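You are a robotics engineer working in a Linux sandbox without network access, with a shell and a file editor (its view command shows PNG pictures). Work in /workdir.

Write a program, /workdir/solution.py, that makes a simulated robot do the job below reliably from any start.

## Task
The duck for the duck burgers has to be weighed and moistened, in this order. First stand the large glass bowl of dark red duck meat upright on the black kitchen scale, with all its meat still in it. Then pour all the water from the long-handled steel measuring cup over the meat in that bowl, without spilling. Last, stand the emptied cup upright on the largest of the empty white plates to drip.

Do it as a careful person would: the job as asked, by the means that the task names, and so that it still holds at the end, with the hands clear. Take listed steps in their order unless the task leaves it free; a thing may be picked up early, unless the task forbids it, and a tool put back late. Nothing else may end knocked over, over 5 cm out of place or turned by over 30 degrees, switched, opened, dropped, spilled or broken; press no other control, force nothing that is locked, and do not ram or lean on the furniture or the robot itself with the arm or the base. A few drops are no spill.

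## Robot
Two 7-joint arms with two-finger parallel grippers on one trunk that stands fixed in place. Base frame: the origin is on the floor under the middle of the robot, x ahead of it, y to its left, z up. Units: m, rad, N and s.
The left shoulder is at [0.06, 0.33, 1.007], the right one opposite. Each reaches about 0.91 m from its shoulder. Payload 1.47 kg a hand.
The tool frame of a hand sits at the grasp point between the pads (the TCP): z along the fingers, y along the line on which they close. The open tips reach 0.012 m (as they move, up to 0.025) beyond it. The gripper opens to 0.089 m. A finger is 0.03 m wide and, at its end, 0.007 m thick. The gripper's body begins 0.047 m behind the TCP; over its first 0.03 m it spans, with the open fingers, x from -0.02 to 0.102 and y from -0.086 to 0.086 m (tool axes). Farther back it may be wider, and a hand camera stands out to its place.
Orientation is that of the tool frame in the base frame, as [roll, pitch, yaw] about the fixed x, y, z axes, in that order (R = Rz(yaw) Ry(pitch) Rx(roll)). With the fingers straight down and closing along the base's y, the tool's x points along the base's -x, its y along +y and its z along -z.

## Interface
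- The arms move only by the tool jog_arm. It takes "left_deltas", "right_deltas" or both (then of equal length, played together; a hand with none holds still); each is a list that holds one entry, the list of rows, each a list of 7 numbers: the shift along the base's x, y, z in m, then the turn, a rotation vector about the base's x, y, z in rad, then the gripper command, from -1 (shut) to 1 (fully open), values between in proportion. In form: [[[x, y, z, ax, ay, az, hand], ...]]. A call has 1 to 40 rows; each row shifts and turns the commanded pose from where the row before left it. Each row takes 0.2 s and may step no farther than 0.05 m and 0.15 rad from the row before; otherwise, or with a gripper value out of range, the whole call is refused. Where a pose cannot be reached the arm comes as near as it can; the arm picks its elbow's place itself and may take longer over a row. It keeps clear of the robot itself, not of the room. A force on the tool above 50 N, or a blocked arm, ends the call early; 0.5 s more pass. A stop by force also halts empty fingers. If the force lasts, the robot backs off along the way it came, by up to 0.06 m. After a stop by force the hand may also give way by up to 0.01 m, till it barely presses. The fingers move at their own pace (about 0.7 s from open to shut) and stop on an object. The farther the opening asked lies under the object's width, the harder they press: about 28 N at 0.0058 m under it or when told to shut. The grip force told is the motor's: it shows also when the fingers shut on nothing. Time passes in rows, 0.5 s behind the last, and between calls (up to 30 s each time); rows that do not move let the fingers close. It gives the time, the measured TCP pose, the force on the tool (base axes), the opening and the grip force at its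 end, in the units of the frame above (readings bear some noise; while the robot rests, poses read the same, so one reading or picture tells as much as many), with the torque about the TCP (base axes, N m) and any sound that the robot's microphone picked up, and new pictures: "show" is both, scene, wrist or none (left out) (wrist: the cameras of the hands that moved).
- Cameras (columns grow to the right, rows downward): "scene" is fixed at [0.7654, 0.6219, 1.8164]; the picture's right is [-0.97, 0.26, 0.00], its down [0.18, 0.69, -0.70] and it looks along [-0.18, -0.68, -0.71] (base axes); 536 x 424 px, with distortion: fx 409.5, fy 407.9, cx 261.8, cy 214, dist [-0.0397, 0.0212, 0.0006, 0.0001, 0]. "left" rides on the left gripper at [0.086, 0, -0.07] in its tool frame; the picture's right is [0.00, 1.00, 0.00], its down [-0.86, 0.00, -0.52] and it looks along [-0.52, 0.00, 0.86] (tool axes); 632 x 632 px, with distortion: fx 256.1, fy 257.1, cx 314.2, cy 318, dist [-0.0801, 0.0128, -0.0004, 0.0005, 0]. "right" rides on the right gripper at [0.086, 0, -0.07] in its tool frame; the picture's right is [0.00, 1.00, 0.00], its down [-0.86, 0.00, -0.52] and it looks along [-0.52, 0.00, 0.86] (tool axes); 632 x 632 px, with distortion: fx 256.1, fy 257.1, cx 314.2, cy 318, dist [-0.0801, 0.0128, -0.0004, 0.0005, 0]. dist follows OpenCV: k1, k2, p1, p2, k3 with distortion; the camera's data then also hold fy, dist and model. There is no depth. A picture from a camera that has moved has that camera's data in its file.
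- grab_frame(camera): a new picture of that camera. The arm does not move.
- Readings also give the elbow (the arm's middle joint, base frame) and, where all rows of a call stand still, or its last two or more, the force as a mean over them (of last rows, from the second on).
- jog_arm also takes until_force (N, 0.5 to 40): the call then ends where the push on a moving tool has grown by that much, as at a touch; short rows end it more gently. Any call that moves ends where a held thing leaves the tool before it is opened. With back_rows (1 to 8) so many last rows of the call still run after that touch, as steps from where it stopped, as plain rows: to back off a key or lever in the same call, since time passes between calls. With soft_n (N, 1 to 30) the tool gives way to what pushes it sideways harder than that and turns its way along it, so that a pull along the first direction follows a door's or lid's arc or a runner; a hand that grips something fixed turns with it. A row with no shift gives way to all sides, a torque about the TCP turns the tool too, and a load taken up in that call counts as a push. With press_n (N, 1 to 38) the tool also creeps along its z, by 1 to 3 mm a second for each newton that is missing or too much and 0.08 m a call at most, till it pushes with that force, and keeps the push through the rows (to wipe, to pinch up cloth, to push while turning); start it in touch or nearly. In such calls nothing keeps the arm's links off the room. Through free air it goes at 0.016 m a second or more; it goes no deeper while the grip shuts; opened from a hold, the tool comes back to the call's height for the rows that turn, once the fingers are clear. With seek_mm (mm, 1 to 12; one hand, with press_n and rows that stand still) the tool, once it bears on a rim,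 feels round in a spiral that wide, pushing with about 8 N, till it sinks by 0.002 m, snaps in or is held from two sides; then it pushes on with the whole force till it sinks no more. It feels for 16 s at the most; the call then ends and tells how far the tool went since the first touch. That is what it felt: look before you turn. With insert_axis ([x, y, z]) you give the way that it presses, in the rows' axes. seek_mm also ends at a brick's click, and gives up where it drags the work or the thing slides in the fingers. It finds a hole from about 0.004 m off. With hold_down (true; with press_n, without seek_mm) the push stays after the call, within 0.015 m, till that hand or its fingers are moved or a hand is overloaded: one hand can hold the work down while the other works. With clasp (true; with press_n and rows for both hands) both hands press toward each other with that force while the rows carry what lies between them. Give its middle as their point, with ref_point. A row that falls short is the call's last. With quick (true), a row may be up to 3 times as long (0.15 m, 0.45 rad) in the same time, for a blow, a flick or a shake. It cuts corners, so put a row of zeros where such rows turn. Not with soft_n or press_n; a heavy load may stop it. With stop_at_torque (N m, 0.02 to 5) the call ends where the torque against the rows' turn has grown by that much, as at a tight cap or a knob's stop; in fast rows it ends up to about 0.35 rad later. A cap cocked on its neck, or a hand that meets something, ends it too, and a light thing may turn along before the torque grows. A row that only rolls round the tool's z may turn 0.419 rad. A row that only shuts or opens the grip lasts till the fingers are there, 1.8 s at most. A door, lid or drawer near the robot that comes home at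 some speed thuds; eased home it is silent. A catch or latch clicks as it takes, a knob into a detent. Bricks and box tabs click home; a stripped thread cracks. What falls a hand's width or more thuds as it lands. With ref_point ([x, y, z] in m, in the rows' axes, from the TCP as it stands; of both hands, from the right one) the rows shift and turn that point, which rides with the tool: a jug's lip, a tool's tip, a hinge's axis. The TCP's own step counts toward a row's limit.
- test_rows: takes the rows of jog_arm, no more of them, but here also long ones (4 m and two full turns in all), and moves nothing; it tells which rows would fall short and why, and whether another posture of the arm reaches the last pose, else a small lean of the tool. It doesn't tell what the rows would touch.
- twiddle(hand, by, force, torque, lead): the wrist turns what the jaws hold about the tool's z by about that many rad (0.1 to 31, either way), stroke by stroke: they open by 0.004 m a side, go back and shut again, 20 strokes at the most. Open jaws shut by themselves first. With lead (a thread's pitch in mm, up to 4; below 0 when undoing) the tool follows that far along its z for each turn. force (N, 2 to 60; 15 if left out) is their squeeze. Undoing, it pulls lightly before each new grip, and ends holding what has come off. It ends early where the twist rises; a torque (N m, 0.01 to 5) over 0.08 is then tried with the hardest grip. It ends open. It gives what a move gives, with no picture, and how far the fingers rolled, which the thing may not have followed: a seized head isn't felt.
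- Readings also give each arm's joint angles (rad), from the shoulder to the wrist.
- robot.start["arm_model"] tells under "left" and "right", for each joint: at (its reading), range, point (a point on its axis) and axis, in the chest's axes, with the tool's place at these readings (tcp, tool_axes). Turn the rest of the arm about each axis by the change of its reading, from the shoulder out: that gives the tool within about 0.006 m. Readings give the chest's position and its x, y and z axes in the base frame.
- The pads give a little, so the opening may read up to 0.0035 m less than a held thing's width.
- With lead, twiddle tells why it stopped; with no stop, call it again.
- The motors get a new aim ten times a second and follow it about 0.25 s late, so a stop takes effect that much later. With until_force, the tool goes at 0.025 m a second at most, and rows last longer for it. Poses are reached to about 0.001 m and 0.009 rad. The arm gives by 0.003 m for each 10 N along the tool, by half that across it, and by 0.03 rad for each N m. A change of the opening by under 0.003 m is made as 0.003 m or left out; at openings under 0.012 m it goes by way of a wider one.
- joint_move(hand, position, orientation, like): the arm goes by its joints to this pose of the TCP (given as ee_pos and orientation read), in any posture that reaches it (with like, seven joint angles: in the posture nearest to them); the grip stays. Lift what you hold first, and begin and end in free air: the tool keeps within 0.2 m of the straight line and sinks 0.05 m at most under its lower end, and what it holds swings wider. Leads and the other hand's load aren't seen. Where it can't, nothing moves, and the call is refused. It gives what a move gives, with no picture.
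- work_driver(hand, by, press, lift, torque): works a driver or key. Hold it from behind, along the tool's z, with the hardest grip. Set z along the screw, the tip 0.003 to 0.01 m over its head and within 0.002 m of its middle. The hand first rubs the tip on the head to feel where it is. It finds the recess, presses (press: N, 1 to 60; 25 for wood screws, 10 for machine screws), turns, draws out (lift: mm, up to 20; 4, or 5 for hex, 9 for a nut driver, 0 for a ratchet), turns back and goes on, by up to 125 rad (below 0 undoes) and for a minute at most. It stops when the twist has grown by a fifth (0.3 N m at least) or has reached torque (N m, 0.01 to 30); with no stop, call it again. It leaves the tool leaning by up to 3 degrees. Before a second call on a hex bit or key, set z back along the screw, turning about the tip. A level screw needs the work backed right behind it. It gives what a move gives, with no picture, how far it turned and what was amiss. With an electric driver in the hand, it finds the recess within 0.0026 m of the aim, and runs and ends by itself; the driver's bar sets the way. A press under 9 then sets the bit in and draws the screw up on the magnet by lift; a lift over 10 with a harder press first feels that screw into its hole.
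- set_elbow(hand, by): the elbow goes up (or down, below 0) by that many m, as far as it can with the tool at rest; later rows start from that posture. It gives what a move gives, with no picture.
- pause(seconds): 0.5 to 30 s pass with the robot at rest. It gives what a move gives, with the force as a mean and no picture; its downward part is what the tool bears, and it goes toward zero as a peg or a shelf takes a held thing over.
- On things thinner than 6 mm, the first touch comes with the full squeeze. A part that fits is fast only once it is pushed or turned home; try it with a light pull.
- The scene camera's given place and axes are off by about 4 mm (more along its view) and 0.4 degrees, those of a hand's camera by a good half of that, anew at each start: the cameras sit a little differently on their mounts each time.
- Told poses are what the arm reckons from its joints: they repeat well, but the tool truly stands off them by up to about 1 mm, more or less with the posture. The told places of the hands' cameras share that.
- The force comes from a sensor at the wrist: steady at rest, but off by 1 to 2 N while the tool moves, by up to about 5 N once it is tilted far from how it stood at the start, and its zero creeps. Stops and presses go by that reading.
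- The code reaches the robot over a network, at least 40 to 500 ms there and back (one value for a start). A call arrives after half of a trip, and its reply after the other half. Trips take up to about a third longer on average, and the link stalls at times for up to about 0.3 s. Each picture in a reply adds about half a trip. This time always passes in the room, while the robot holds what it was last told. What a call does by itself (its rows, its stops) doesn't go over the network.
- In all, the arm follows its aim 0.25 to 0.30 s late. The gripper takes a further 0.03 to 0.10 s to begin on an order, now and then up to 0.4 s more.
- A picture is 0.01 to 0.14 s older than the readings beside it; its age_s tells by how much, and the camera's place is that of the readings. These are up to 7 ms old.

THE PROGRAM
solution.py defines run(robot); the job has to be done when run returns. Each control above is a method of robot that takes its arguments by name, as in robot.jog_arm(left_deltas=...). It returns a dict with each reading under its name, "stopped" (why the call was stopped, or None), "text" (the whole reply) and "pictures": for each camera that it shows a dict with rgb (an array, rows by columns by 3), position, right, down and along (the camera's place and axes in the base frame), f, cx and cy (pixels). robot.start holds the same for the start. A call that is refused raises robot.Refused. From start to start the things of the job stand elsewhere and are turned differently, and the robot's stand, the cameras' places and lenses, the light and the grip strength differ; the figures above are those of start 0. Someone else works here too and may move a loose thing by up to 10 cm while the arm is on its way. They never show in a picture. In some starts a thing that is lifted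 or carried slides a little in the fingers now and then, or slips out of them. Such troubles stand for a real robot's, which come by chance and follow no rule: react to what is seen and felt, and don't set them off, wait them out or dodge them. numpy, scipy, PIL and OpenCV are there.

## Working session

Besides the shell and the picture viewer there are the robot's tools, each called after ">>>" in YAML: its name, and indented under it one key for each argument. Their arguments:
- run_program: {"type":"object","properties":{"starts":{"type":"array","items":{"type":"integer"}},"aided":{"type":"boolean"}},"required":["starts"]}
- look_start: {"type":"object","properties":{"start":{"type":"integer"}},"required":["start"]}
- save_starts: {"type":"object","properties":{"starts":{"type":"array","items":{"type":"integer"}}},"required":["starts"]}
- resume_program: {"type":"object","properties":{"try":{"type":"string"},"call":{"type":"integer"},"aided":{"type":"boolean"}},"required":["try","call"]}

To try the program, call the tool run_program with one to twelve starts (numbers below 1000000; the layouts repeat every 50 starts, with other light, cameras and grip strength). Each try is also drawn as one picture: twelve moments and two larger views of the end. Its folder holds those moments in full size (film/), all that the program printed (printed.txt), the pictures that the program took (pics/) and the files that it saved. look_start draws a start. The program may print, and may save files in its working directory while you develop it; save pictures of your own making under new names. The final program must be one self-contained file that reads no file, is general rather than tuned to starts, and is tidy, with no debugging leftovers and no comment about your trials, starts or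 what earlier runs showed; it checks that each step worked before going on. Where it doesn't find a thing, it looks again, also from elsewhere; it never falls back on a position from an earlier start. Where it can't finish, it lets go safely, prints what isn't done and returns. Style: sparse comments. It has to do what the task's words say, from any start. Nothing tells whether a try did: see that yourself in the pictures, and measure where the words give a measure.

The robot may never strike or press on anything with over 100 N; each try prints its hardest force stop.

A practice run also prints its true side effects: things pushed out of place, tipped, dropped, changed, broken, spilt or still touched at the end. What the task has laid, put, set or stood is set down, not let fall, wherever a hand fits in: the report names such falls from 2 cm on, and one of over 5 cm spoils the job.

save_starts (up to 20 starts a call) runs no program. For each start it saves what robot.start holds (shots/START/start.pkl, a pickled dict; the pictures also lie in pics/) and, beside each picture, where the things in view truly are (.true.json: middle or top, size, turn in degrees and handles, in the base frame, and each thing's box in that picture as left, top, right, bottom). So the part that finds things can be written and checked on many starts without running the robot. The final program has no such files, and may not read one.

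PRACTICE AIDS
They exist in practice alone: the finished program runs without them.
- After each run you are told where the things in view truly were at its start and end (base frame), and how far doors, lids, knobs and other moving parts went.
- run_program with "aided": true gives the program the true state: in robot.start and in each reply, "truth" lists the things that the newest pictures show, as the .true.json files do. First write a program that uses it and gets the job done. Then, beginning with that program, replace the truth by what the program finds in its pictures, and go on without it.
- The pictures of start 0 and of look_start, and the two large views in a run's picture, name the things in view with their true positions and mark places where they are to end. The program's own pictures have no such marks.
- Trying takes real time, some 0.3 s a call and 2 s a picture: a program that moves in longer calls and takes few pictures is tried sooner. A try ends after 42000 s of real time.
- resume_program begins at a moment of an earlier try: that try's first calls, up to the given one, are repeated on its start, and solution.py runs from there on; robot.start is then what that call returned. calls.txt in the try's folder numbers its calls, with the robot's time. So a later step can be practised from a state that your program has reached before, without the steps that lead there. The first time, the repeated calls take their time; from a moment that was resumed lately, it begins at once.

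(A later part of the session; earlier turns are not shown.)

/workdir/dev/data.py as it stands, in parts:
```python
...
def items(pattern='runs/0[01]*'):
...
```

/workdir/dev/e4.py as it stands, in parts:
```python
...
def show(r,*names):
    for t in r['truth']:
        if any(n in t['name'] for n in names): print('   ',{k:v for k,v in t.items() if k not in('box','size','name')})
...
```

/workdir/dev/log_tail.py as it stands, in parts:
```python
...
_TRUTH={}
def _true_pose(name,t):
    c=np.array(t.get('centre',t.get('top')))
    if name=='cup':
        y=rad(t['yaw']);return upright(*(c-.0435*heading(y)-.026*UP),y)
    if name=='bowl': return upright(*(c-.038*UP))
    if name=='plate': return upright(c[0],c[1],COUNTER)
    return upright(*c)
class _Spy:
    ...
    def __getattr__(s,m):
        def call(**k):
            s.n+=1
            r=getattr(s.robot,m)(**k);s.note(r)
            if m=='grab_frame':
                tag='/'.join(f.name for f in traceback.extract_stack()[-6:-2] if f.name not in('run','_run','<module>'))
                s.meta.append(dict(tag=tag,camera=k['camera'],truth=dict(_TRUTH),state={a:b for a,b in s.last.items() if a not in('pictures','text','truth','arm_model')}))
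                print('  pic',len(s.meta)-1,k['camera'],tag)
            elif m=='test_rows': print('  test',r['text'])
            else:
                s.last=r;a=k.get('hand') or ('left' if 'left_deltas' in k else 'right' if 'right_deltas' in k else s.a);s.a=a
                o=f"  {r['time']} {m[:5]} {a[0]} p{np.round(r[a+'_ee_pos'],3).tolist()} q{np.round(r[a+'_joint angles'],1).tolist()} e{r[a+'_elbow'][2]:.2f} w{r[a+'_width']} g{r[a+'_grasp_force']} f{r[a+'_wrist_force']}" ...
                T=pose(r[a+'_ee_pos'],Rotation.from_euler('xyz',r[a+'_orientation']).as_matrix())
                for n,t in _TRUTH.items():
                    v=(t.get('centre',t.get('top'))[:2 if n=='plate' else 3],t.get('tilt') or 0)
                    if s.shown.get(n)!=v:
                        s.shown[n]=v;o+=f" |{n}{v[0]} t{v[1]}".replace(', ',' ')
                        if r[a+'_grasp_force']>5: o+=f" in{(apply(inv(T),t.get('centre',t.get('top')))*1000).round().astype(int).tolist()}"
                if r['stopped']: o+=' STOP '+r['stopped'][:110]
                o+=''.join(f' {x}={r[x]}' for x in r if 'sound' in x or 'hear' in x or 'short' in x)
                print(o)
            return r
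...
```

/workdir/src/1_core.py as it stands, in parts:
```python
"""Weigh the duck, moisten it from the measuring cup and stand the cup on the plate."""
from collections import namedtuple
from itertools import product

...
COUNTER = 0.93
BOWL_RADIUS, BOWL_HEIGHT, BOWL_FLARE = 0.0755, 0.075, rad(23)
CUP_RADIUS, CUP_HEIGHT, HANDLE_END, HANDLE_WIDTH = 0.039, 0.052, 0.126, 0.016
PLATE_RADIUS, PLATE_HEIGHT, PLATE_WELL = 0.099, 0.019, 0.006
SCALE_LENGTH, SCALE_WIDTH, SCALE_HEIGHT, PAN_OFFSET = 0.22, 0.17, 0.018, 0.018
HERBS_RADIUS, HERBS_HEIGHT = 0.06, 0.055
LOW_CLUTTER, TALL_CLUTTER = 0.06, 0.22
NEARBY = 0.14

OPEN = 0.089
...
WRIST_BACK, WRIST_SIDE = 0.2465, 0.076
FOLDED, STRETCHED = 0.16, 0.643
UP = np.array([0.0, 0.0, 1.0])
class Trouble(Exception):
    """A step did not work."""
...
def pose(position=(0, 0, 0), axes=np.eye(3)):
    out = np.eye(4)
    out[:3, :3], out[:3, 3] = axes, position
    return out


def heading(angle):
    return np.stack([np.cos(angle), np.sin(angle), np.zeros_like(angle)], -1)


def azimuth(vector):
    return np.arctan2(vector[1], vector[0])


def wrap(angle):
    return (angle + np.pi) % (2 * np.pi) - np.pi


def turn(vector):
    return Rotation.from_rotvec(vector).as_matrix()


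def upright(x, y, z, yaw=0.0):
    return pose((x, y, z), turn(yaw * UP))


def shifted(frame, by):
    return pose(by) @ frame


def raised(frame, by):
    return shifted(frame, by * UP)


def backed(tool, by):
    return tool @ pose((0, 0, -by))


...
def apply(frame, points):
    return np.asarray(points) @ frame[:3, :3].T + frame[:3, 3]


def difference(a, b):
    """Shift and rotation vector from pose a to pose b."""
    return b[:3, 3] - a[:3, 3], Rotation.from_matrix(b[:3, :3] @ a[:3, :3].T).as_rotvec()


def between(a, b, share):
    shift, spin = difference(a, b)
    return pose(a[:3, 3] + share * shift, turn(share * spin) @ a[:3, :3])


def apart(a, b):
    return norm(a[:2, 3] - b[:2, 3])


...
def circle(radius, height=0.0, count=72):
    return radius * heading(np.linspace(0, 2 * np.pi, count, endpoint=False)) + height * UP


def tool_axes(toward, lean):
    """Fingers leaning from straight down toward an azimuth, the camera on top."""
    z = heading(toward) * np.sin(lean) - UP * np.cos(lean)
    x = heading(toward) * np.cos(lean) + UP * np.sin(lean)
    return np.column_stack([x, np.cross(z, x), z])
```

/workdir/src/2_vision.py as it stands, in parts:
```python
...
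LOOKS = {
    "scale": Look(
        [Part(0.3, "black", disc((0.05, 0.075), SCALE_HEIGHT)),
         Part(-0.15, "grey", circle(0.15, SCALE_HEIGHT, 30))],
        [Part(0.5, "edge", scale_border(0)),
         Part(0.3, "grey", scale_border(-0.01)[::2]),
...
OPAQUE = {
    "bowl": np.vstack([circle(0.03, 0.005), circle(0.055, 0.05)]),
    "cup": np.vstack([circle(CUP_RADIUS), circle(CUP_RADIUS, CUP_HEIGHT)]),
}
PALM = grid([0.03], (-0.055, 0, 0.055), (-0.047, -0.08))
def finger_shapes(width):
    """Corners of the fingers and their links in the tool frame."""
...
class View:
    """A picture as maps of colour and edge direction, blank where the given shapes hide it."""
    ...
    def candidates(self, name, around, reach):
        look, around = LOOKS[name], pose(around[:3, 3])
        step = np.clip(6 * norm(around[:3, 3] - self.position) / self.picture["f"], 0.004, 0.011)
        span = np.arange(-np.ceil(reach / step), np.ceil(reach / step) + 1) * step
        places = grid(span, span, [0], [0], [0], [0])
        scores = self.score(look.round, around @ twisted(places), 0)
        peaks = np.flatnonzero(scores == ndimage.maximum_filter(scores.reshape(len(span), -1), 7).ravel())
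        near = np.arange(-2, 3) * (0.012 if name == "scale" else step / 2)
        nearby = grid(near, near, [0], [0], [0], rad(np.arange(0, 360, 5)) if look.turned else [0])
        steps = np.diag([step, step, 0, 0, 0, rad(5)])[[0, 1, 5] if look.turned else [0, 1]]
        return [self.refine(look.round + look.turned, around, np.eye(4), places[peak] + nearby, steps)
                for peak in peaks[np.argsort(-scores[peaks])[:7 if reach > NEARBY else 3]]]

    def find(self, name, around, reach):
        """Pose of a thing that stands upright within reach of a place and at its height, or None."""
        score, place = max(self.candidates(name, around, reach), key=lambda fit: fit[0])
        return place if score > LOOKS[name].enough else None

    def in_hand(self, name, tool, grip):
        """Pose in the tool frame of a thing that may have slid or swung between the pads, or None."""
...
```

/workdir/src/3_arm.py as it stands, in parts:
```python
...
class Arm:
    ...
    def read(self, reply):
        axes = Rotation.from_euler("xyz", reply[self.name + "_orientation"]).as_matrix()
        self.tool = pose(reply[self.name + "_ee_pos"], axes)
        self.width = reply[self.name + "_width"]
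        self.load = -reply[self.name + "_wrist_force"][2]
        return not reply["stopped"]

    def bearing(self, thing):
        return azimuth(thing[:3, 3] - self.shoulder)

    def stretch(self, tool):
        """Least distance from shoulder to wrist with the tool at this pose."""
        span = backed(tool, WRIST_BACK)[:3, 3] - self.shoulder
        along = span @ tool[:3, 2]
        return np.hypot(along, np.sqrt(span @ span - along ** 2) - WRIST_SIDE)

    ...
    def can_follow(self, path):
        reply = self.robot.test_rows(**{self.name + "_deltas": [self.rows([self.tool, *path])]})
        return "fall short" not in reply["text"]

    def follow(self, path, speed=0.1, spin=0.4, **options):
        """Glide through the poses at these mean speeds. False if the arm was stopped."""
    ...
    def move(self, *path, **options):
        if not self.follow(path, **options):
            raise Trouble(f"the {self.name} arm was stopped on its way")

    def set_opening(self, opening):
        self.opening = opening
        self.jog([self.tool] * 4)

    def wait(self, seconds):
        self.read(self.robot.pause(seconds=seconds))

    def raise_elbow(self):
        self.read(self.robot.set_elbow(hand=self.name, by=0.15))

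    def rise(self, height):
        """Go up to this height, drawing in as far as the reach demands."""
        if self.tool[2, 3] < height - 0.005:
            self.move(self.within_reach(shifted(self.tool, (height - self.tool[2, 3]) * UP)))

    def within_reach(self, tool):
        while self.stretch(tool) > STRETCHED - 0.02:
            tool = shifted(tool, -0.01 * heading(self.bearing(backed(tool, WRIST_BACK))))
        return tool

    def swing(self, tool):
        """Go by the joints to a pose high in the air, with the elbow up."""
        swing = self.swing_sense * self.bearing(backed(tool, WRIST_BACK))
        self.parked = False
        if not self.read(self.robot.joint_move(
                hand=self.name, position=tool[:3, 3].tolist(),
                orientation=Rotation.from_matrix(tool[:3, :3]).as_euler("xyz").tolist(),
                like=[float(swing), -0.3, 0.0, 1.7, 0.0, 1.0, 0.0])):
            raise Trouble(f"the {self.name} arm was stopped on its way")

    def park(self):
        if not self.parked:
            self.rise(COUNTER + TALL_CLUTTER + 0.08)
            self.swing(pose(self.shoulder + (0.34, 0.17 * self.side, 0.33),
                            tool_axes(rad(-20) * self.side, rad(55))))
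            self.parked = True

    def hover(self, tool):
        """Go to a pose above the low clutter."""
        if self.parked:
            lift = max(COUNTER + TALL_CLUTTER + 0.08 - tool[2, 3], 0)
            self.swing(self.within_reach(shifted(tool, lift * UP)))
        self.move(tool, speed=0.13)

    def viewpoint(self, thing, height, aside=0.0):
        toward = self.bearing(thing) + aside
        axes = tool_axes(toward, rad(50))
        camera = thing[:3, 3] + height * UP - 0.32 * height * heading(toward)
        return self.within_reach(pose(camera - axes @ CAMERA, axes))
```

```bash
cd /workdir && python3 - <<'E'
s=open('src/1_core.py').read()
s=s.replace("= 0.0755, 0.075,","= 0.076, 0.075,").replace("= 0.039, 0.052,","= 0.0393, 0.052,").replace("= 0.099, 0.019,","= 0.1, 0.019,")
open('src/1_core.py','w').write(s)
s=open('src/2_vision.py').read()
s=s.replace("steps = np.diag([step, step, 0, 0, 0, rad(5)])[[0, 1, 5] if look.turned else [0, 1]]","steps = np.diag([step, step, 0.01, 0, 0, rad(5)])[[0, 1, 2, 5] if look.turned else [0, 1, 2]]")
s=s.replace("        return place if score > LOOKS[name].enough else None","        return raised(place, around[2, 3] - place[2, 3]) if score > LOOKS[name].enough else None")
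open('src/2_vision.py','w').write(s)

s=open('src/3_arm.py').read()
s=s.replace('''        if not self.read(self.robot.joint_move(
                hand=self.name, position=tool[:3, 3].tolist(),
                orientation=Rotation.from_matrix(tool[:3, :3]).as_euler("xyz").tolist(),
                like=[float(swing), -0.3, 0.0, 1.7, 0.0, 1.0, 0.0])):
            raise Trouble(f"the {self.name} arm was stopped on its way")
''','''        try:
            reply = self.robot.joint_move(
                hand=self.name, position=tool[:3, 3].tolist(),
                orientation=Rotation.from_matrix(tool[:3, :3]).as_euler("xyz").tolist(),
                like=[float(swing), -0.3, 0.0, 1.7, 0.0, 1.0, 0.0])
        except self.robot.Refused:
            return self.move(tool)
        if not self.read(reply):
            raise Trouble(f"the {self.name} arm was stopped on its way")
''')
s=s.replace('''    def rise(self, height):''','''    def rise(self, height, speed=0.1):''').replace("self.move(self.within_reach(shifted(self.tool, (height - self.tool[2, 3]) * UP)))","self.move(self.within_reach(raised(self.tool, height - self.tool[2, 3])), speed=speed)")
s=s.replace("COUNTER + TALL_CLUTTER + 0.08","ALOFT").replace('''            lift = max(ALOFT - tool[2, 3], 0)
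            self.swing(self.within_reach(shifted(tool, lift * UP)))''','''            self.swing(self.within_reach(raised(tool, max(ALOFT - tool[2, 3], 0))))''')
s=s.replace('''        while self.stretch(tool) > STRETCHED - 0.02:
            tool = shifted(tool, -0.01 * heading(self.bearing(backed(tool, WRIST_BACK))))
        return tool''','''        for _ in range(80):
            if self.stretch(tool) <= STRETCHED - 0.02:
                break
            tool = shifted(tool, -0.005 * heading(self.bearing(backed(tool, WRIST_BACK))))
        return tool''')
s=s.replace("def viewpoint(self, thing, height, aside=0.0):\n        toward = self.bearing(thing) + aside","def viewpoint(self, thing, height):\n        toward = self.bearing(thing)")
s=s.replace("np.sqrt(span @ span - along ** 2)","norm(span - along * tool[:3, 2])")
open('src/3_arm.py','w').write(s)
s=open('src/1_core.py').read()
s=s.replace("NEARBY = 0.14\n","ALOFT = COUNTER + TALL_CLUTTER + 0.08\nNEARBY = 0.14\n")
open('src/1_core.py','w').write(s)
E
cat > src/4_plan.py <<'E'
# Planning. Shapes are rows of balls: x, y, z, radius.

Plan = namedtuple("Plan", "cost arm grasp lip toward", defaults=(None, None))
BARRED = 100
POUR_TILTS = rad(np.arange(0, 111, 10))

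FINGERS = np.array([(x, side * y, z, r) for side in (-1, 1) for x, y, z, r in (
    (-0.009, 0.044, 0.009, 0.008), (0.009, 0.044, 0.009, 0.008),
    (0, 0.052, -0.02, 0.015), (0, 0.067, -0.047, 0.019))])
HAND = np.array([
    (0, -0.05, -0.075, 0.024), (0, 0.05, -0.075, 0.024), (0, 0, -0.075, 0.03),
    (-0.015, 0, -0.1, 0.04), (0, 0, -0.14, 0.048), (0, 0, -0.19, 0.045), (0, 0, -0.245, 0.055),
    (0.05, 0, -0.09, 0.018), (0.086, 0, -0.08, 0.026)])
CUP = np.vstack([
    np.c_[np.vstack([circle(CUP_RADIUS, h, 16) for h in (0, CUP_HEIGHT)]), np.full(32, 0.002)],
    [(x, 0, CUP_HEIGHT, HANDLE_WIDTH / 2) for x in np.linspace(0.05, HANDLE_END - 0.005, 5)]])

# Angle of the handle from the fingers' direction, lean of the fingers, depth under the rim.
CUP_GRASPS = [*product((0, -18, 18, -35, 35, -50, 50), (44, 50, 55), (0.008, 0.016)),
              *product((180, -164, 164, -148, 148), (39, 43), [0.014]),
              *product((180, -164, 164, -148, 148), [47], [0.008])]


def placed(frame, balls):
    return np.c_[apply(frame, balls[:, :3]), balls[:, 3]]


def hand_balls(arm, tool):
    """The hand behind its fingers, with the wrist on the shoulder's side or below."""
    back, along = backed(tool, WRIST_BACK)[:3, 3], tool[:3, 2]
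    sides = [v - (v @ along) * along for v in (arm.shoulder - back, -UP)]
    wrists = [(*(back + WRIST_SIDE * v / (norm(v) + 1e-9)), 0.045) for v in sides]
    return np.vstack([placed(tool, HAND), wrists])


def clearance(balls, place, radius, height):
    out = np.maximum(norm(balls[:, :2] - place[:2, 3], axis=1) - radius, 0)
    over = np.maximum(balls[:, 2] - place[2, 3] - height, 0)
    return np.min(np.hypot(out, over) - balls[:, 3])


def penalty(value, easy, limit):
    """Nothing on the easy side, 1 at the limit and prohibitive beyond it."""
    share = max((value - easy) / (limit - easy), 0.0)
    return share ** 2 + (BARRED if share > 1 else 0)


def cheapest(options):
    return min(options, key=lambda option: option[0])


def ranked(plans):
    return sorted((plan for plan in plans if plan.cost < BARRED), key=lambda plan: plan.cost)


def pan_of(scale):
    return scale @ pose((-PAN_OFFSET, 0, SCALE_HEIGHT))


def pouring(grip, bowl, lip, toward, tilt):
    """Tool pose with the cup tilted over its lip, as low over the bowl's middle as is safe."""
    cup = pose(axes=turn(tilt * np.cross(UP, heading(lip))))
    cup = pose(axes=turn((toward - azimuth((cup @ inv(grip))[:3, 2])) * UP)) @ cup
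    cup = shifted(cup, -apply(cup, CUP_RADIUS * heading(lip) + CUP_HEIGHT * UP))
    tool = cup @ inv(grip)
    x, y, z, radius = np.vstack([placed(cup, CUP), placed(tool, FINGERS), placed(tool, HAND)]).T
    out = np.hypot(x, y) - BOWL_RADIUS
    dip = np.maximum(out - radius - 0.015, 0) + np.clip(-out - radius - 0.015, 0, 0.012)
    lift = np.max(radius - z - dip) + np.interp(tilt, rad([0, 40]), [0.04, 0.016])
    return shifted(tool, bowl[:3, 3] + (BOWL_HEIGHT + lift) * UP)


class Planner:
    """Chooses grasps and poses. Beside the stretch of counter that the job's things span,
    anything up to a bottle's height may stand, so the hands keep out of there."""

    def __init__(self, arms, places):
        self.arms, self.places = arms, places
        self.failed = []
        spots = np.array([place[:2, 3] for place in places.values()])
        self.right, self.left = spots[:, 1].min() - 0.2, spots[:, 1].max() + 0.13
        self.front = spots[:, 0].min() - 0.13

    def cost(self, arm, tool, grip=None):
        hand = hand_balls(arm, tool)
        balls = np.vstack([hand, placed(tool, FINGERS)])
        stretch = arm.stretch(tool)
        cost = penalty(stretch, 0.59, STRETCHED) + penalty(stretch, 0.25, FOLDED)
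        cost += penalty(abs(wrap(azimuth(tool[:3, 2]) - arm.bearing(tool))), 0, rad(75))
        cost += penalty(np.min(hand[4:, 2] - hand[4:, 3]) - COUNTER - LOW_CLUTTER, 0.025, 0.005)
        if grip is not None:
            balls = np.vstack([balls, placed(tool @ grip, CUP)])
        x, y, z, radius = balls.T
        gap = np.max([np.minimum(self.left - y, y - self.right), self.front - x,
                      z - COUNTER - TALL_CLUTTER], axis=0) - radius
        return cost + penalty(gap.min(), 0.05, 0.005)

    def cost_among_bowls(self, arm, tool):
        balls = np.vstack([hand_balls(arm, tool), placed(tool, FINGERS)])
        gap = clearance(balls, self.places["bowl"], BOWL_RADIUS, BOWL_HEIGHT)
        cost = self.cost(arm, tool) + penalty(gap, 0.03, 0.002)
        if "herbs" in self.places:
            gap = clearance(balls, self.places["herbs"], HERBS_RADIUS, HERBS_HEIGHT)
            cost += 200 * max(0.008 - gap, 0)
        return cost

    def failures(self, arm, tool):
        steps = [difference(plan.grasp, tool) for plan in self.failed if plan.arm is arm]
        return sum(norm(shift) < 0.02 and norm(spin) < rad(12) for shift, spin in steps)

    @staticmethod
    def standing(arm, grip, place, cost):
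        """Cost and tool pose for standing a held thing upright at a place."""
        straight = arm.bearing(place) - azimuth(inv(grip)[:3, 2])
        tools = [upright(*place[:3, 3], straight + aside) @ inv(grip)
                 for aside in rad([0, -10, 10, -25, 25])]
        return cheapest((cost(arm, raised(tool, 0.015)), tool) for tool in tools)

    def on_scale(self, arm, grip):
        return self.standing(arm, grip, pan_of(self.places["scale"]), self.cost)

    def on_plate(self, arm, grip):
        plate, options = self.places["plate"], []
        for short in (0.0, 0.008, 0.016):
            place = shifted(plate, PLATE_WELL * UP - short * heading(arm.bearing(plate)))
            cost, tool = self.standing(arm, grip, place, self.cost_among_bowls)
            options.append((cost + 35 * short, tool))
        return cheapest(options)

    def bowl_plans(self, meat, at_hand):
        """Pinches of the bowl's wall, best where no meat lies against it."""
        bowl, plans = self.places["bowl"], []
        for arm, at, lean in product(self.arms, rad(np.arange(0, 360, 5)), rad([-50, -42, 42, 50])):
            out, along = heading(at), np.cross(UP, heading(at))
            across = out * np.cos(BOWL_FLARE) - UP * np.sin(BOWL_FLARE)
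            downhill = -UP * np.cos(BOWL_FLARE) - out * np.sin(BOWL_FLARE)
            z = downhill * np.cos(lean) + along * np.sin(lean)
            y = across * np.sign(np.cross(across, z)[2])
            point = bowl[:3, 3] + BOWL_HEIGHT * UP + (BOWL_RADIUS - 0.0015) * out + 0.015 * downhill
            tool = pose(point - 0.002 * np.sign(lean) * along, np.column_stack([np.cross(y, z), y, z]))
            if arm.stretch(tool) > STRETCHED:
                continue
            cost = self.cost(arm, raised(tool, 0.02)) + 2 * (abs(lean) - rad(42))
            if cost < BARRED:
                gap = np.min(norm(meat - bowl[:2, 3] - 0.054 * out[:2], axis=1), initial=0.03)
                cost += 4 * (1 - gap / 0.03) ** 2 + self.on_scale(arm, inv(tool) @ bowl)[0]
                cost += 0.3 * (1 - np.cos(at - azimuth(self.places["scale"][:3, 3] - bowl[:3, 3])))
                plans.append(Plan(cost + 3 * self.failures(arm, tool) + 0.5 * (arm is not at_hand), arm, tool))
        return ranked(plans)

    def with_pour(self, plan):
        """The plan with the best lip and tool azimuth for pouring."""
        arm, bowl, grip = plan.arm, self.places["bowl"], inv(plan.grasp) @ self.places["cup"]
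        options = []
        for side, aside in product(rad([-62, -45, 45, 62]), rad([-30, -15, 0, 15, 30, 45])):
            lip, toward = azimuth(inv(grip)[:3, 2]) + side, arm.bearing(bowl) + aside
            tools = [pouring(grip, bowl, lip, toward, tilt) for tilt in rad([0, 25, 45, 65, 90, 110])]
            fall = np.mean([tool[2, 3] for tool in tools[2:]]) - bowl[2, 3] - BOWL_HEIGHT
            cost = max(self.cost(arm, tool, grip) for tool in tools) + 25 * fall
            options.append(Plan(plan.cost + cost, arm, plan.grasp, lip, toward))
        return cheapest(options)

    def cup_plans(self, full):
        """Grasps round the cup's body. A full cup may have to change hands after the pour."""
        cup, plans = self.places["cup"], []
        for arm, (handle, lean, depth) in product(self.arms, CUP_GRASPS):
            axes = tool_axes(azimuth(cup[:3, 0]) - rad(handle), rad(lean))
            tool = pose(cup[:3, 3] + (CUP_HEIGHT - depth) * UP, axes)
            cost = max(self.cost_among_bowls(arm, backed(tool, by)) for by in (0, 0.035, 0.07))
            if cost < BARRED:
                cost += min(self.on_plate(arm, inv(tool) @ cup)[0], 20 if full else BARRED)
                cost += 0.3 * (abs(handle) >= 50) + 150 * (0.016 - depth) + 3 * self.failures(arm, tool)
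                plans.append(Plan(cost, arm, tool))
        if full:
            pours = (self.with_pour(plan) for plan in ranked(plans))
            plans = islice((plan for plan in pours if plan.cost < BARRED), 12)
        return ranked(plans)


E
sed -i 's/from itertools import product/from itertools import islice, product/' src/1_core.py
cat > src/5_job.py <<'E'
# The job

# Opening to come in with, opening to squeeze with, and the widths that mean a good grip.
Jaws = namedtuple("Jaws", "open shut least most")
JAWS = {"bowl": Jaws(0.032, 0.0, 0.002, 0.013), "cup": Jaws(OPEN, 0.06, 0.073, 0.083)}
SUPPORTS = {"scale": (0.095, SCALE_HEIGHT), "plate": (0.08, PLATE_WELL)}
OUTLOOKS = [(0.34, 0.24, 15), (0.48, 0.08, 0), (0.46, 0.42, 35)]
ROUNDS = 12


def stand_off(grasp):
    return raised(backed(grasp, 0.05), 0.025)


class Job:
    def __init__(self, robot):
        self.robot = robot
        self.arms = [Arm(robot, "right"), Arm(robot, "left")]
        self.arm = self.arms[0]
        self.places = {}
        self.planner = None
        self.held = self.grip = None
        self.meat = None
        self.poured = False
        self.doubts = []

    # Looking

    def view(self, camera=None):
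        camera = camera or self.arm.name
        hiding = [apply(arm.tool, shape) for arm in self.arms if arm.name == camera
                  for shape in (PALM, *finger_shapes(arm.width))]
        if self.held:
            hiding.append(apply(self.arm.tool @ self.grip, OPAQUE[self.held]))
        return View(self.robot.grab_frame(camera=camera)["pictures"][camera], hiding)

    def find(self, view, name, around, reach=NEARBY):
        """Like View.find, with the bowl or the cup at the height of what it stands on."""
        place = view.find(name, around, reach)
        if place is None or name not in JAWS:
            return place
        level = COUNTER + max((height for support, (radius, height) in SUPPORTS.items()
                               if support in self.places and apart(place, self.places[support]) < radius),
                              default=0)
        if abs(level - place[2, 3]) < 0.002:
            return place
        return view.find(name, upright(*place[:2, 3], level), 0.04)

    def use(self, arm):
        for other in self.arms:
            if other is not arm:
                other.park()
        self.arm = arm

    def survey(self, *needed):
        """Search the counter from high up, from one outlook after another, till these are found."""
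        missing = [name for name in LOOKS if name in needed or name not in self.places]
        arms = sorted(self.arms, key=lambda arm: arm is not self.arm)
        for arm, (ahead, inward, toward) in product(arms, OUTLOOKS):
            self.use(arm)
            arm.rise(ALOFT)
            arm.swing(pose(arm.shoulder + (ahead, -inward * arm.side, 0.3),
                           tool_axes(-rad(toward) * arm.side, rad(46))))
            view = self.view()
            for name in list(missing):
                place = self.find(view, name, self.places[name]) if name in self.places else None
                if place is None:
                    place = self.find(view, name, upright(0.7, 0, COUNTER), 0.6)
                if place is not None:
                    self.places[name] = place
                    missing.remove(name)
            if not set(missing) & set(needed):
                return
        raise Trouble("not found standing upright: " + ", ".join(name for name in missing if name in needed))

    def inspect(self, name):
        """Measure a thing's place from close above it, and give the view."""
        for height in (0.29, 0.29, 0.36, 0.26):
            before = self.places[name]
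            self.use(min(self.arms, key=lambda arm: self.planner.cost(arm, arm.viewpoint(before, height))
                         + BARRED / 2 * (arm is not self.arm)))
            self.arm.hover(self.arm.viewpoint(before, height))
            view = self.view()
            place = self.find(view, name, before)
            if place is None:
                self.survey(name)
            else:
                self.places[name] = place
                if apart(place, before) < 0.04:
                    return view
        raise Trouble(f"the {name} could not be made out from close by")

    def glance(self, name):
        """Check without moving, by any camera, where a thing stands now. False if none shows it."""
        before = self.places[name]
        other = next(arm.name for arm in self.arms if arm is not self.arm)
        for camera, error in ((self.arm.name, 0.005), (other, 0.025), ("scene", 0.03)):
            place = self.find(self.view(camera), name, before)
            if place is not None:
                if place[:3, 0] @ before[:3, 0] < 0:
                    place = place @ upright(0, 0, 0, np.pi)
                if apart(place, before) > error:
                    self.places[name] = place
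                return True
        return False

    def bowl_on_scale(self):
        return apart(self.places["bowl"], pan_of(self.places["scale"])) < 0.035

    def cup_on_plate(self):
        return apart(self.places["cup"], self.places["plate"]) < 0.032

    def seen_in_hand(self, name, grip):
        picture = self.robot.grab_frame(camera=self.arm.name)["pictures"][self.arm.name]
        return View(picture, [apply(self.arm.tool, PALM)]).in_hand(name, self.arm.tool, grip)

    def gripping(self):
        return JAWS[self.held].least < self.arm.width < JAWS[self.held].most

    def check_grip(self):
        """Follow the held thing if it has slid in the fingers, and say whether it has."""
        if not self.gripping():
            raise Trouble(f"the {self.held} is not held properly")
        grip = self.seen_in_hand(self.held, self.grip)
        if grip is None:
            return False
        shift, spin = difference(inv(self.grip), inv(grip))
        slid = norm(shift) > 0.009 or norm(spin) > rad(8)
        if slid:
            self.grip = grip
        return slid

    # Handling

    def reach_for(self, name, plan):
        """Bring the open fingers round a thing, looking again on the way in case it is moved."""
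        arm = self.arm
        grip = inv(plan.grasp) @ self.places[name]
        arm.opening = JAWS[name].open
        for stop in (arm.within_reach(raised(stand_off(plan.grasp), 0.06)), stand_off(plan.grasp)):
            arm.hover(stop)
            before, place = self.places[name], self.find(self.view(), name, self.places[name])
            if place is None:
                self.planner.failed.append(plan)
                raise Trouble(f"the {name} is not to be seen before the fingers")
            self.places[name] = place
            shift, spin = difference(before, place)
            if norm(shift) > 0.015 or norm(spin) > rad(12):
                raise Trouble(f"the {name} has been moved")
        arm.raise_elbow()
        grasp = place @ inv(grip)
        path = [grasp, raised(grasp, 0.02)]
        if plan.lip is not None:
            path += self.pour_path(plan, grip, POUR_TILTS)
        if not (arm.can_follow(path) and arm.follow([backed(grasp, 0.04), grasp], speed=0.03, until_force=6)):
            self.planner.failed.append(plan)
            raise Trouble(f"the fingers could not get round the {name}")
        if self.seen_in_hand(name, grip) is None:
            raise Trouble(f"the {name} is not between the fingers")

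    def pick(self, name, plans):
        if not plans:
            raise Trouble(f"no grasp of the {name} is within reach")
        plan = plans[0]
        self.use(plan.arm)
        self.reach_for(name, plan)
        self.arm.set_opening(JAWS[name].shut)
        if not JAWS[name].least < self.arm.width < JAWS[name].most:
            self.planner.failed.append(plan)
            self.arm.set_opening(JAWS[name].open)
            raise Trouble(f"the fingers did not shut on the {name} alone")
        self.held, self.grip = name, inv(self.arm.tool) @ self.places[name]
        self.arm.move(raised(self.arm.tool, 0.02), speed=0.03)
        self.check_grip()
        return plan

    def carry(self, tool, height):
        """Take the held thing, its foot at this height, to above where this tool pose puts it."""
        arm = self.arm
        arm.rise(arm.tool[2, 3] + height - (arm.tool @ self.grip)[2, 3], speed=0.06)
        arm.move(arm.within_reach(raised(tool, height - (tool @ self.grip)[2, 3])), speed=0.08)
        self.check_grip()

    def set_down(self, tool):
        """Lower the held thing till it bears on its support, and let go."""
        arm = self.arm
        arm.move(raised(tool, min(0.03, max(arm.tool[2, 3] - tool[2, 3], 0.01))), speed=0.06)
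        arm.wait(0.5)
        hanging = arm.load
        for depth in (0.008, 0.02):
            touched = not arm.follow([raised(tool, -depth)], speed=0.01, until_force=3.5)
            if touched or arm.load < hanging - 2.5:
                break
        else:
            raise Trouble(f"nothing bears the {self.held} where it was to stand")
        self.places[self.held] = upright(*(arm.tool @ self.grip)[:2, 3], (tool @ self.grip)[2, 3])
        arm.set_opening(JAWS[self.held].open)
        self.held = None
        self.withdraw()

    def withdraw(self):
        arm = self.arm
        if arm.tool[2, 3] < COUNTER + 0.16:
            arm.move(backed(arm.tool, 0.035), raised(backed(arm.tool, 0.06), 0.03), speed=0.05)
        arm.opening = OPEN

    def let_go(self):
        """Stand what is held back where it came from, and get the hand clear."""
        arm = self.arm
        arm.wait(1.0)
        if self.held and arm.width < JAWS[self.held].shut + 0.002:
            self.doubts.append(f"the {self.held} slipped out of the fingers"
                               + (" and may have spilt" if self.held == "cup" and not self.poured else ""))
            self.places[self.held] = upright(*(arm.tool @ self.grip)[:2, 3], COUNTER)
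            self.held = None
        if not self.held:
            return self.withdraw()
        home = self.places[self.held] @ inv(self.grip)
        if apart(arm.tool, home) > 0.02:
            arm.rise(home[2, 3] + (0.14 if self.held == "cup" else 0.085), speed=0.06)
            arm.move(pose(arm.tool[:3, 3], home[:3, :3]),
                     arm.within_reach(raised(home, arm.tool[2, 3] - home[2, 3])), speed=0.08)
        self.set_down(home)

    # The steps

    def weigh(self):
        meat = self.inspect("bowl").meat(self.places["bowl"])
        self.meat = self.meat or len(meat)
        if self.bowl_on_scale():
            return
        arm = self.pick("bowl", self.planner.bowl_plans(meat, self.arm)).arm
        for short in (0.2, 0.0):
            tool = self.planner.on_scale(arm, self.grip)[1]
            share = min(short / max(apart(arm.tool, tool), 0.01), 1)
            self.carry(between(tool, arm.tool, share), COUNTER + LOW_CLUTTER + 0.025)
            self.glance("scale")
        self.stand(self.planner.on_scale, "scale")
        if len(self.inspect("bowl").meat(self.places["bowl"])) < 0.7 * self.meat:
            self.doubts.append("the bowl seems to hold less meat than before")

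    def stand(self, aim, support):
        cost, tool = aim(self.arm, self.grip)
        if cost >= BARRED:
            raise Trouble(f"the {support} is out of this hand's reach")
        if apart(self.arm.tool, tool) > 0.04:
            self.carry(tool, (self.arm.tool @ self.grip)[2, 3])
        self.set_down(aim(self.arm, self.grip)[1])

    def pour_path(self, plan, grip, tilts):
        return [pouring(grip, self.places["bowl"], plan.lip, plan.toward, tilt) for tilt in tilts]

    def tilt(self, plan, tilts, spin):
        self.arm.move(*self.pour_path(plan, self.grip, tilts), speed=0.06, spin=spin)
        return self.check_grip()

    def pour(self):
        self.inspect("cup")
        self.glance("plate")
        plan = self.pick("cup", self.planner.cup_plans(full=True))
        seen = self.glance("bowl")
        if self.bowl_on_scale():
            tool = self.pour_path(plan, self.grip, [0])[0]
            self.carry(tool, (tool @ self.grip)[2, 3])
            self.tilt(plan, POUR_TILTS[:3], 0.25)
            seen |= self.glance("bowl")
        if not (seen and self.bowl_on_scale()):
            self.let_go()
            self.inspect("bowl")
            raise Trouble("the bowl was not seen on the scale")
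        for first in (2, 5, 8):
            slid = self.tilt(plan, POUR_TILTS[first:first + 4], 0.15)
        if slid:
            self.tilt(plan, POUR_TILTS[-1:], 0.15)
        self.arm.wait(2.0)
        if not self.gripping() or (self.arm.tool @ self.grip)[2, 2] > np.cos(rad(100)):
            raise Trouble("the cup was not tipped far enough to empty it")
        self.poured = True
        self.tilt(plan, POUR_TILTS[:4:-1], 0.42)
        self.tilt(plan, POUR_TILTS[5::-1], 0.42)

    def rest_cup(self):
        if not self.held:
            self.inspect("plate")
            self.inspect("cup")
            if self.cup_on_plate():
                return
            self.pick("cup", self.planner.cup_plans(full=False))
        seen = self.glance("plate")
        for height in (SCALE_HEIGHT + BOWL_HEIGHT + 0.028, LOW_CLUTTER):
            cost, tool = self.planner.on_plate(self.arm, self.grip)
            if cost < BARRED:
                self.carry(tool, COUNTER + height)
                seen |= self.glance("plate")
        if not seen:
            raise Trouble("the plate is not to be seen")
        self.stand(self.planner.on_plate, "plate")
        self.inspect("cup")
        self.glance("plate")

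    def undone(self):
        """The steps that are still to do, in their order."""
        known = self.planner is not None
        steps = ((self.weigh, "stand the bowl on the scale", known and self.bowl_on_scale()),
                 (self.pour, "pour the water over the meat", self.poured),
                 (self.rest_cup, "stand the cup on the plate",
                  self.poured and not self.held and self.cup_on_plate()))
        return [(step, words) for step, words, done in steps if not done]

    def advance(self):
        if self.planner is None:
            self.survey("scale", "plate", "bowl", "cup")
            self.planner = Planner(self.arms, self.places)
        step, _ = self.undone()[0]
        step()
        if not self.undone():
            self.survey("bowl", "cup")


def run(robot):
    job = Job(robot)
    reason = "it did not hold when checked"
    try:
        for _ in range(ROUNDS):
            try:
                job.advance()
            except (Trouble, robot.Refused) as trouble:
                reason = trouble
                job.let_go()
            if not job.undone():
                break
        job.arm.rise(ALOFT)
    except (Trouble, robot.Refused) as trouble:
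        reason = trouble
    for doubt in job.doubts:
        print(f"Note: {doubt}.")
    if job.undone():
        print(f"Not done: {'; '.join(words for _, words in job.undone())} ({reason}).")
    else:
        print("The bowl is on the scale, the water is poured and the cup is on the plate.")
E
cat > dev/trace.py <<'E'


def _wrap(cls,name,show):
    f=getattr(cls,name)
    def g(self,*a,**k):
        try: r=f(self,*a,**k)
        except Trouble as e:
            if name in('advance','let_go'): print('RETRY',name,e)
            raise
        o=show(self,r,*a)
        if o: print(o)
        return r
    setattr(cls,name,g)
def _err(n,p):
    if n not in _TRUTH: return ''
    T=_true_pose(n,_TRUTH[n]);return f" err{((p[:2,3]-T[:2,3]-[.018*(n=='scale'),0])*1000).round().astype(int).tolist()}"
def _cands(s,r,n,*a):
    b=max(r,key=lambda f:f[0]);return f"  see {n} {b[0]:.2f} {b[1][:3,3].round(3).tolist()} yaw{np.degrees(azimuth(b[1][:3,0])):.0f}{_err(n,b[1])}"+(' MISS' if b[0]<=LOOKS[n].enough else '')
def _inh(s,r,n,tool,grip):
    if r is None: return 'NOTE in_hand none '+n
    a,b=difference(inv(grip),inv(r));return f"  inhand {n} {norm(a)*1000:.0f}mm {np.degrees(norm(b)):.0f}deg"
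def _plan(s,r,*a):
    if r: p=r[0];return f"plan {p.arm.name} c{p.cost:.1f} az{np.degrees(azimuth(p.grasp[:3,2])):.0f} lean{np.degrees(np.arccos(-p.grasp[2,2])):.0f} z{p.grasp[2,3]:.3f}"+(f" lip{np.degrees(p.lip):.0f} to{np.degrees(p.toward):.0f}" if p.lip is not None else '')
_wrap(View,'candidates',_cands);_wrap(View,'in_hand',_inh);_wrap(View,'meat',lambda s,r,*a:f'  meat {len(r)}')
_wrap(Planner,'bowl_plans',_plan);_wrap(Planner,'cup_plans',_plan)
_wrap(Job,'advance',lambda *a:None);_wrap(Job,'let_go',lambda *a:None);_wrap(Job,'check_grip',lambda s,r:'NOTE slid' if r else None)
E
cat > dev/build.sh <<'E'
cd /workdir
cat src/1_core.py src/2_vision.py src/3_arm.py src/4_plan.py src/5_job.py > solution.py
[ "$1" = dev ] && cat dev/log_tail.py dev/trace.py >> solution.py
python3 -m py_compile solution.py; wc -l solution.py
E
sh dev/build.sh dev; python3 dev/ev1.py 0
```

```text
1035 solution.py
scale good [0.94 0.94 0.94 0.95 0.95 0.95] bad [0.5  0.52 0.53] 008_start2 [0.25 0.48] err 9 yaw 1 t 1.0
plate good [0.93 0.93 0.93 0.94 0.94 0.96] bad [0.3  0.31 0.31] 008_start1 [ 1.18 -0.24] err 6 yaw 0 t 0.3
bowl good [0.71 0.71 0.72 0.74 0.75 0.78] bad [0.34 0.35 0.36] 008_start4 [ 0.92 -0.11] err 17 yaw 0 t 0.5
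cup good [-1.    0.93  0.93  0.94  0.97  0.98] bad [0.66 0.68 0.69] 010_start19 [ 1.27 -0.39] err 6 yaw 3 t 1.0
herbs good [0.84 0.84 0.84 0.85 0.85 0.86] bad [0.29 0.3  0.32] 008_start1 [0.99 0.28] err 7 yaw 0 t 0.2
```

>>> run_program:
  starts: [20,21,25]
  aided: true

```text
start 20: the program ran to its end; ended at 178 s after 86 calls; force stops 0; side effects: none; picture: runs/012_start20/film.png
truly, at the start (base frame, m): large glass bowl middle [0.92, -0.269, 0.968], turned 90.0 degrees; kitchen scale pan top [0.617, 0.215, 0.948], turned 90.0 degrees; measuring cup middle [0.616, 0.014, 0.956], turned 136.0 degrees; side plate top [0.839, -0.015, 0.936], turned -82.0 degrees; tomato ketchup bottle flip lid middle [0.565, 0.39, 1.13], turned to -0.0 degrees (shut 0.0, open 150.0); tomato ketchup bottle middle [0.565, 0.39, 1.028], turned 90.0 degrees; kitchen scale middle [0.635, 0.215, 0.939], turned 90.0 degrees; glass herb bowl middle [0.635, -0.25, 0.958], turned 90.0 degrees
truly, at the end (base frame, m): large glass bowl middle [0.618, 0.219, 0.986], turned 142.0 degrees; kitchen scale pan top [0.617, 0.215, 0.948], turned 90.0 degrees; measuring cup middle [0.803, 0.012, 0.962], turned 141.0 degrees; side plate top [0.839, -0.015, 0.936], turned -82.0 degrees; tomato ketchup bottle flip lid middle [0.565, 0.39, 1.13], turned to -0.0 degrees (shut 0.0, open 150.0); duck meat piece middle [0.596, 0.192, 0.991]; duck meat piece middle [0.617, 0.219, 0.966]; duck meat piece middle [0.642, 0.244, 0.989]; tomato ketchup bottle middle [0.565, 0.39, 1.028], turned 90.0 degrees
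truly, parts that move: tomato ketchup bottle flip lid turns from 0 (shut) to 150 (open) degrees: -0 at the start, -0 to -0 on the way, -0 at the end; scoop thumb lever turns from 0 (shut) to 12 (open) degrees: -0 at the start, -0 to -0 on the way, -0 at the end; kitchen scale tare button slides from 0 (shut) to 2 (open) mm: -0 at the start, -0 to -0 on the way, -0 at the end
e/rest_cup/glance
  see plate 0.97 [0.841, -0.014, 0.931] yaw0 err[2, 1]
  175.1 jog_a l p[0.75 0.024 1.23] q[-0.2 0.6 1.0 1.1 -0.8 0.8 0.3] e1.23 w0.0887 g0.0 f[-1.8 -1.2 -1.8]
  177.6 joint l p[0.4 0.09 1.306] q[0.4 -0.6 0.2 1.9 -0.2 1.0 0.4] e1.28 w0.0887 g0.0 f[-1.5 -2.1 -1.6]
  pic 36 left g/advance/survey
  see bowl 0.92 [0.615, 0.217, 0.955] yaw0 err[-3, -2]
  see cup 0.92 [0.847, -0.014, 0.926] yaw140 err[10, 1]
The bowl is on the scale, the water is poured and the cup is on the plate.

start 21: the program ran to its end; ended at 153 s after 81 calls; force stops 0; side effects: measuring cup is still touched; picture: runs/012_start21/film.png
truly, at the start (base frame, m): large glass bowl middle [0.937, -0.258, 0.968], turned -96.0 degrees; kitchen scale pan top [0.617, 0.165, 0.948], turned 90.0 degrees; measuring cup middle [0.608, -0.157, 0.956], turned -178.0 degrees; side plate top [0.85, 0.01, 0.936], turned 90.0 degrees; tomato ketchup bottle flip lid middle [0.565, 0.34, 1.13], turned to -0.0 degrees (shut 0.0, open 150.0); tomato ketchup bottle middle [0.565, 0.34, 1.028], turned 90.0 degrees; kitchen scale middle [0.635, 0.165, 0.939], turned 90.0 degrees; glass herb bowl middle [0.635, -0.3, 0.958], turned 90.0 degrees; mild mustard bottle middle [0.56, 0.44, 1.022], turned 90.0 degrees
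truly, at the end (base frame, m): large glass bowl middle [0.62, 0.171, 0.986], turned -56.0 degrees; kitchen scale pan top [0.617, 0.165, 0.948], turned 90.0 degrees; measuring cup middle [0.64, -0.117, 1.094], turned 177.0 degrees; side plate top [0.85, 0.01, 0.936], turned 90.0 degrees; glass herb bowl middle [0.635, -0.3, 0.958], turned 90.0 degrees; duck fat piece middle [0.742, -0.312, 0.967]; small glass bowl middle [0.768, -0.32, 0.956], turned 90.0 degrees; duck fat piece middle [0.767, -0.318, 0.947]; side plate middle [0.85, 0.01, 0.94], turned 90.0 degrees; duck fat piece middle [0.794, -0.326, 0.962]; duck meat piece middle [0.59, 0.153, 0.989]; duck meat piece middle [0.62, 0.17, 0.966]; duck meat piece middle [0.649, 0.189, 0.991]; kitchen scale middle [0.635, 0.165, 0.939], turned 90.0 degrees; scoop thumb lever middle [0.744, -0.418, 0.949], turned to -0.0 degrees (shut 0.0, open 12.0); portion scoop middle [0.779, -0.444, 0.942], turned 97.0 degrees
truly, parts that move: tomato ketchup bottle flip lid turns from 0 (shut) to 150 (open) degrees: -0 at the start, -0 to -0 on the way, -0 at the end; scoop thumb lever turns from 0 (shut) to 12 (open) degrees: -0 at the start, -0 to -0 on the way, -0 at the end; kitchen scale tare button slides from 0 (shut) to 2 (open) mm: -0 at the start, -0 to -0 on the way, -0 at the end
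0781 g27.8 f[-0.2 0.0 -0.3] |cup[0.793 0.013 1.006] t1 in[-37, 22, -14]
  150.1 jog_a l p[0.803 0.033 1.108] q[3.0 -1.2 -1.5 0.9 -1.6 1.2 0.4] e1.12 w0.0774 g28.4 f[-0.1 0.1 -0.3] |cup[0.762 0.027 1.095] t1 in[-35, 21, -14]
  153.3 jog_a l p[0.682 -0.117 1.108] q[3.1 -1.1 -1.6 1.2 -1.5 1.1 0.7] e1.15 w0.0774 g27.9 f[-0.1 0.1 0.1] |cup[0.64 -0.117 1.094] t2 in[-36, 21, -14]
RETRY let_go the left arm fell short of its aim
Not done: stand the cup on the plate (the left arm fell short of its aim).

start 25: the program ran to its end; ended at 190 s after 111 calls; force stops 0; side effects: spilled 8 ml or g; something was spilt; picture: runs/012_start25/film.png
truly, at the start (base frame, m): large glass bowl middle [0.77, -0.219, 0.968], turned 90.0 degrees; kitchen scale pan top [0.467, 0.265, 0.948], turned 90.0 degrees; measuring cup middle [0.463, -0.024, 0.956], turned 94.0 degrees; side plate top [0.631, 0.016, 0.936], turned -174.0 degrees; half burger wrapper middle [0.536, -0.679, 0.947], its own corners [[0.534, -0.664, 0.934], [0.544, -0.667, 0.936], [0.548, -0.711, 0.93], [0.542, -0.713, 0.93]], 39% lying open; beef burger half middle [0.539, -0.704, 0.948]; beef burger half middle [0.54, -0.738, 0.948]; half burger wrapper middle [0.541, -0.764, 0.946], its own corners [[0.54, -0.782, 0.93], [0.536, -0.778, 0.93], [0.533, -0.729, 0.93], [0.537, -0.728, 0.93]], 41% lying open; tomato ketchup bottle flip lid middle [0.415, 0.44, 1.13], turned to -0.0 degrees (shut 0.0, open 150.0); kitchen scale middle [0.485, 0.265, 0.939], turned 90.0 degrees; processor start key middle [0.725, -0.599, 1.044], slid to -0.0 (shut 0.0, open 0.002); processor pulse key middle [0.743, -0.629, 1.044], slid to -0.0 (shut 0.0, open 0.002); tomato ketchup bottle middle [0.415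, 0.44, 1.028], turned 90.0 degrees; processor stop key middle [0.761, -0.659, 1.044], slid to -0.0 (shut 0.0, open 0.002)
truly, at the end (base frame, m): large glass bowl middle [0.473, 0.269, 0.986], turned 172.0 degrees; kitchen scale pan top [0.467, 0.265, 0.948], turned 90.0 degrees; measuring cup middle [0.616, 0.052, 0.962], turned 125.0 degrees; side plate top [0.631, 0.016, 0.936], turned -175.0 degrees; duck meat piece middle [0.472, 0.234, 0.991]; duck meat piece middle [0.484, 0.301, 0.989]; duck meat piece middle [0.477, 0.267, 0.966]; tomato ketchup bottle flip lid middle [0.415, 0.44, 1.13], turned to -0.0 degrees (shut 0.0, open 150.0); kitchen scale middle [0.485, 0.265, 0.939], turned 90.0 degrees; side plate middle [0.631, 0.016, 0.94], turned -175.0 degrees; processor start key middle [0.725, -0.599, 1.044], slid to -0.0 (shut 0.0, open 0.002); half burger wrapper middle [0.536, -0.679, 0.947], its own corners [[0.534, -0.664, 0.934], [0.544, -0.667, 0.936], [0.548, -0.711, 0.93], [0.542, -0.713, 0.93]], 39% lying open
truly, parts that move: tomato ketchup bottle flip lid turns from 0 (shut) to 150 (open) degrees: -0 at the start, -0 to -0 on the way, -0 at the end; processor start key slides from 0 (shut) to 2 (open) mm: -0 at the start, -0 to -0 on the way, -0 at the end; processor pulse key slides from 0 (shut) to 2 (open) mm: -0 at the start, -0 to -0 on the way, -0 at the end; processor stop key slides from 0 (shut) to 2 (open) mm: -0 at the start, -0 to -0 on the way, -0 at the end; scoop thumb lever turns from 0 (shut) to 12 (open) degrees: -0 at the start, -0 to -0 on the way, -0 at the end; kitchen scale tare button slides from 0 (shut) to 2 (open) mm: -0 at the start, -0 to -0 on the way, -0 at the end
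-2]
  meat 952
  188.8 jog_a l p[0.393 0.258 1.23] q[0.4 -1.0 -0.1 2.4 -0.2 0.9 0.2] e1.20 w0.0888 g0.0 f[0.4 -0.2 0.5]
  190.3 joint l p[0.4 0.09 1.307] q[0.4 -0.6 0.2 1.9 -0.2 1.0 0.4] e1.27 w0.0888 g0.0 f[0.3 0.1 0.9]
  pic 47 left g/advance/survey
  see bowl 0.66 [0.485, 0.241, 0.958] yaw0 err[12, -28]
  see cup 0.91 [0.649, 0.015, 0.926] yaw126 err[8, -2]
Note: the cup slipped out of the fingers and may have spilt.
The bowl is on the scale, the water is poured and the cup is on the plate.
```

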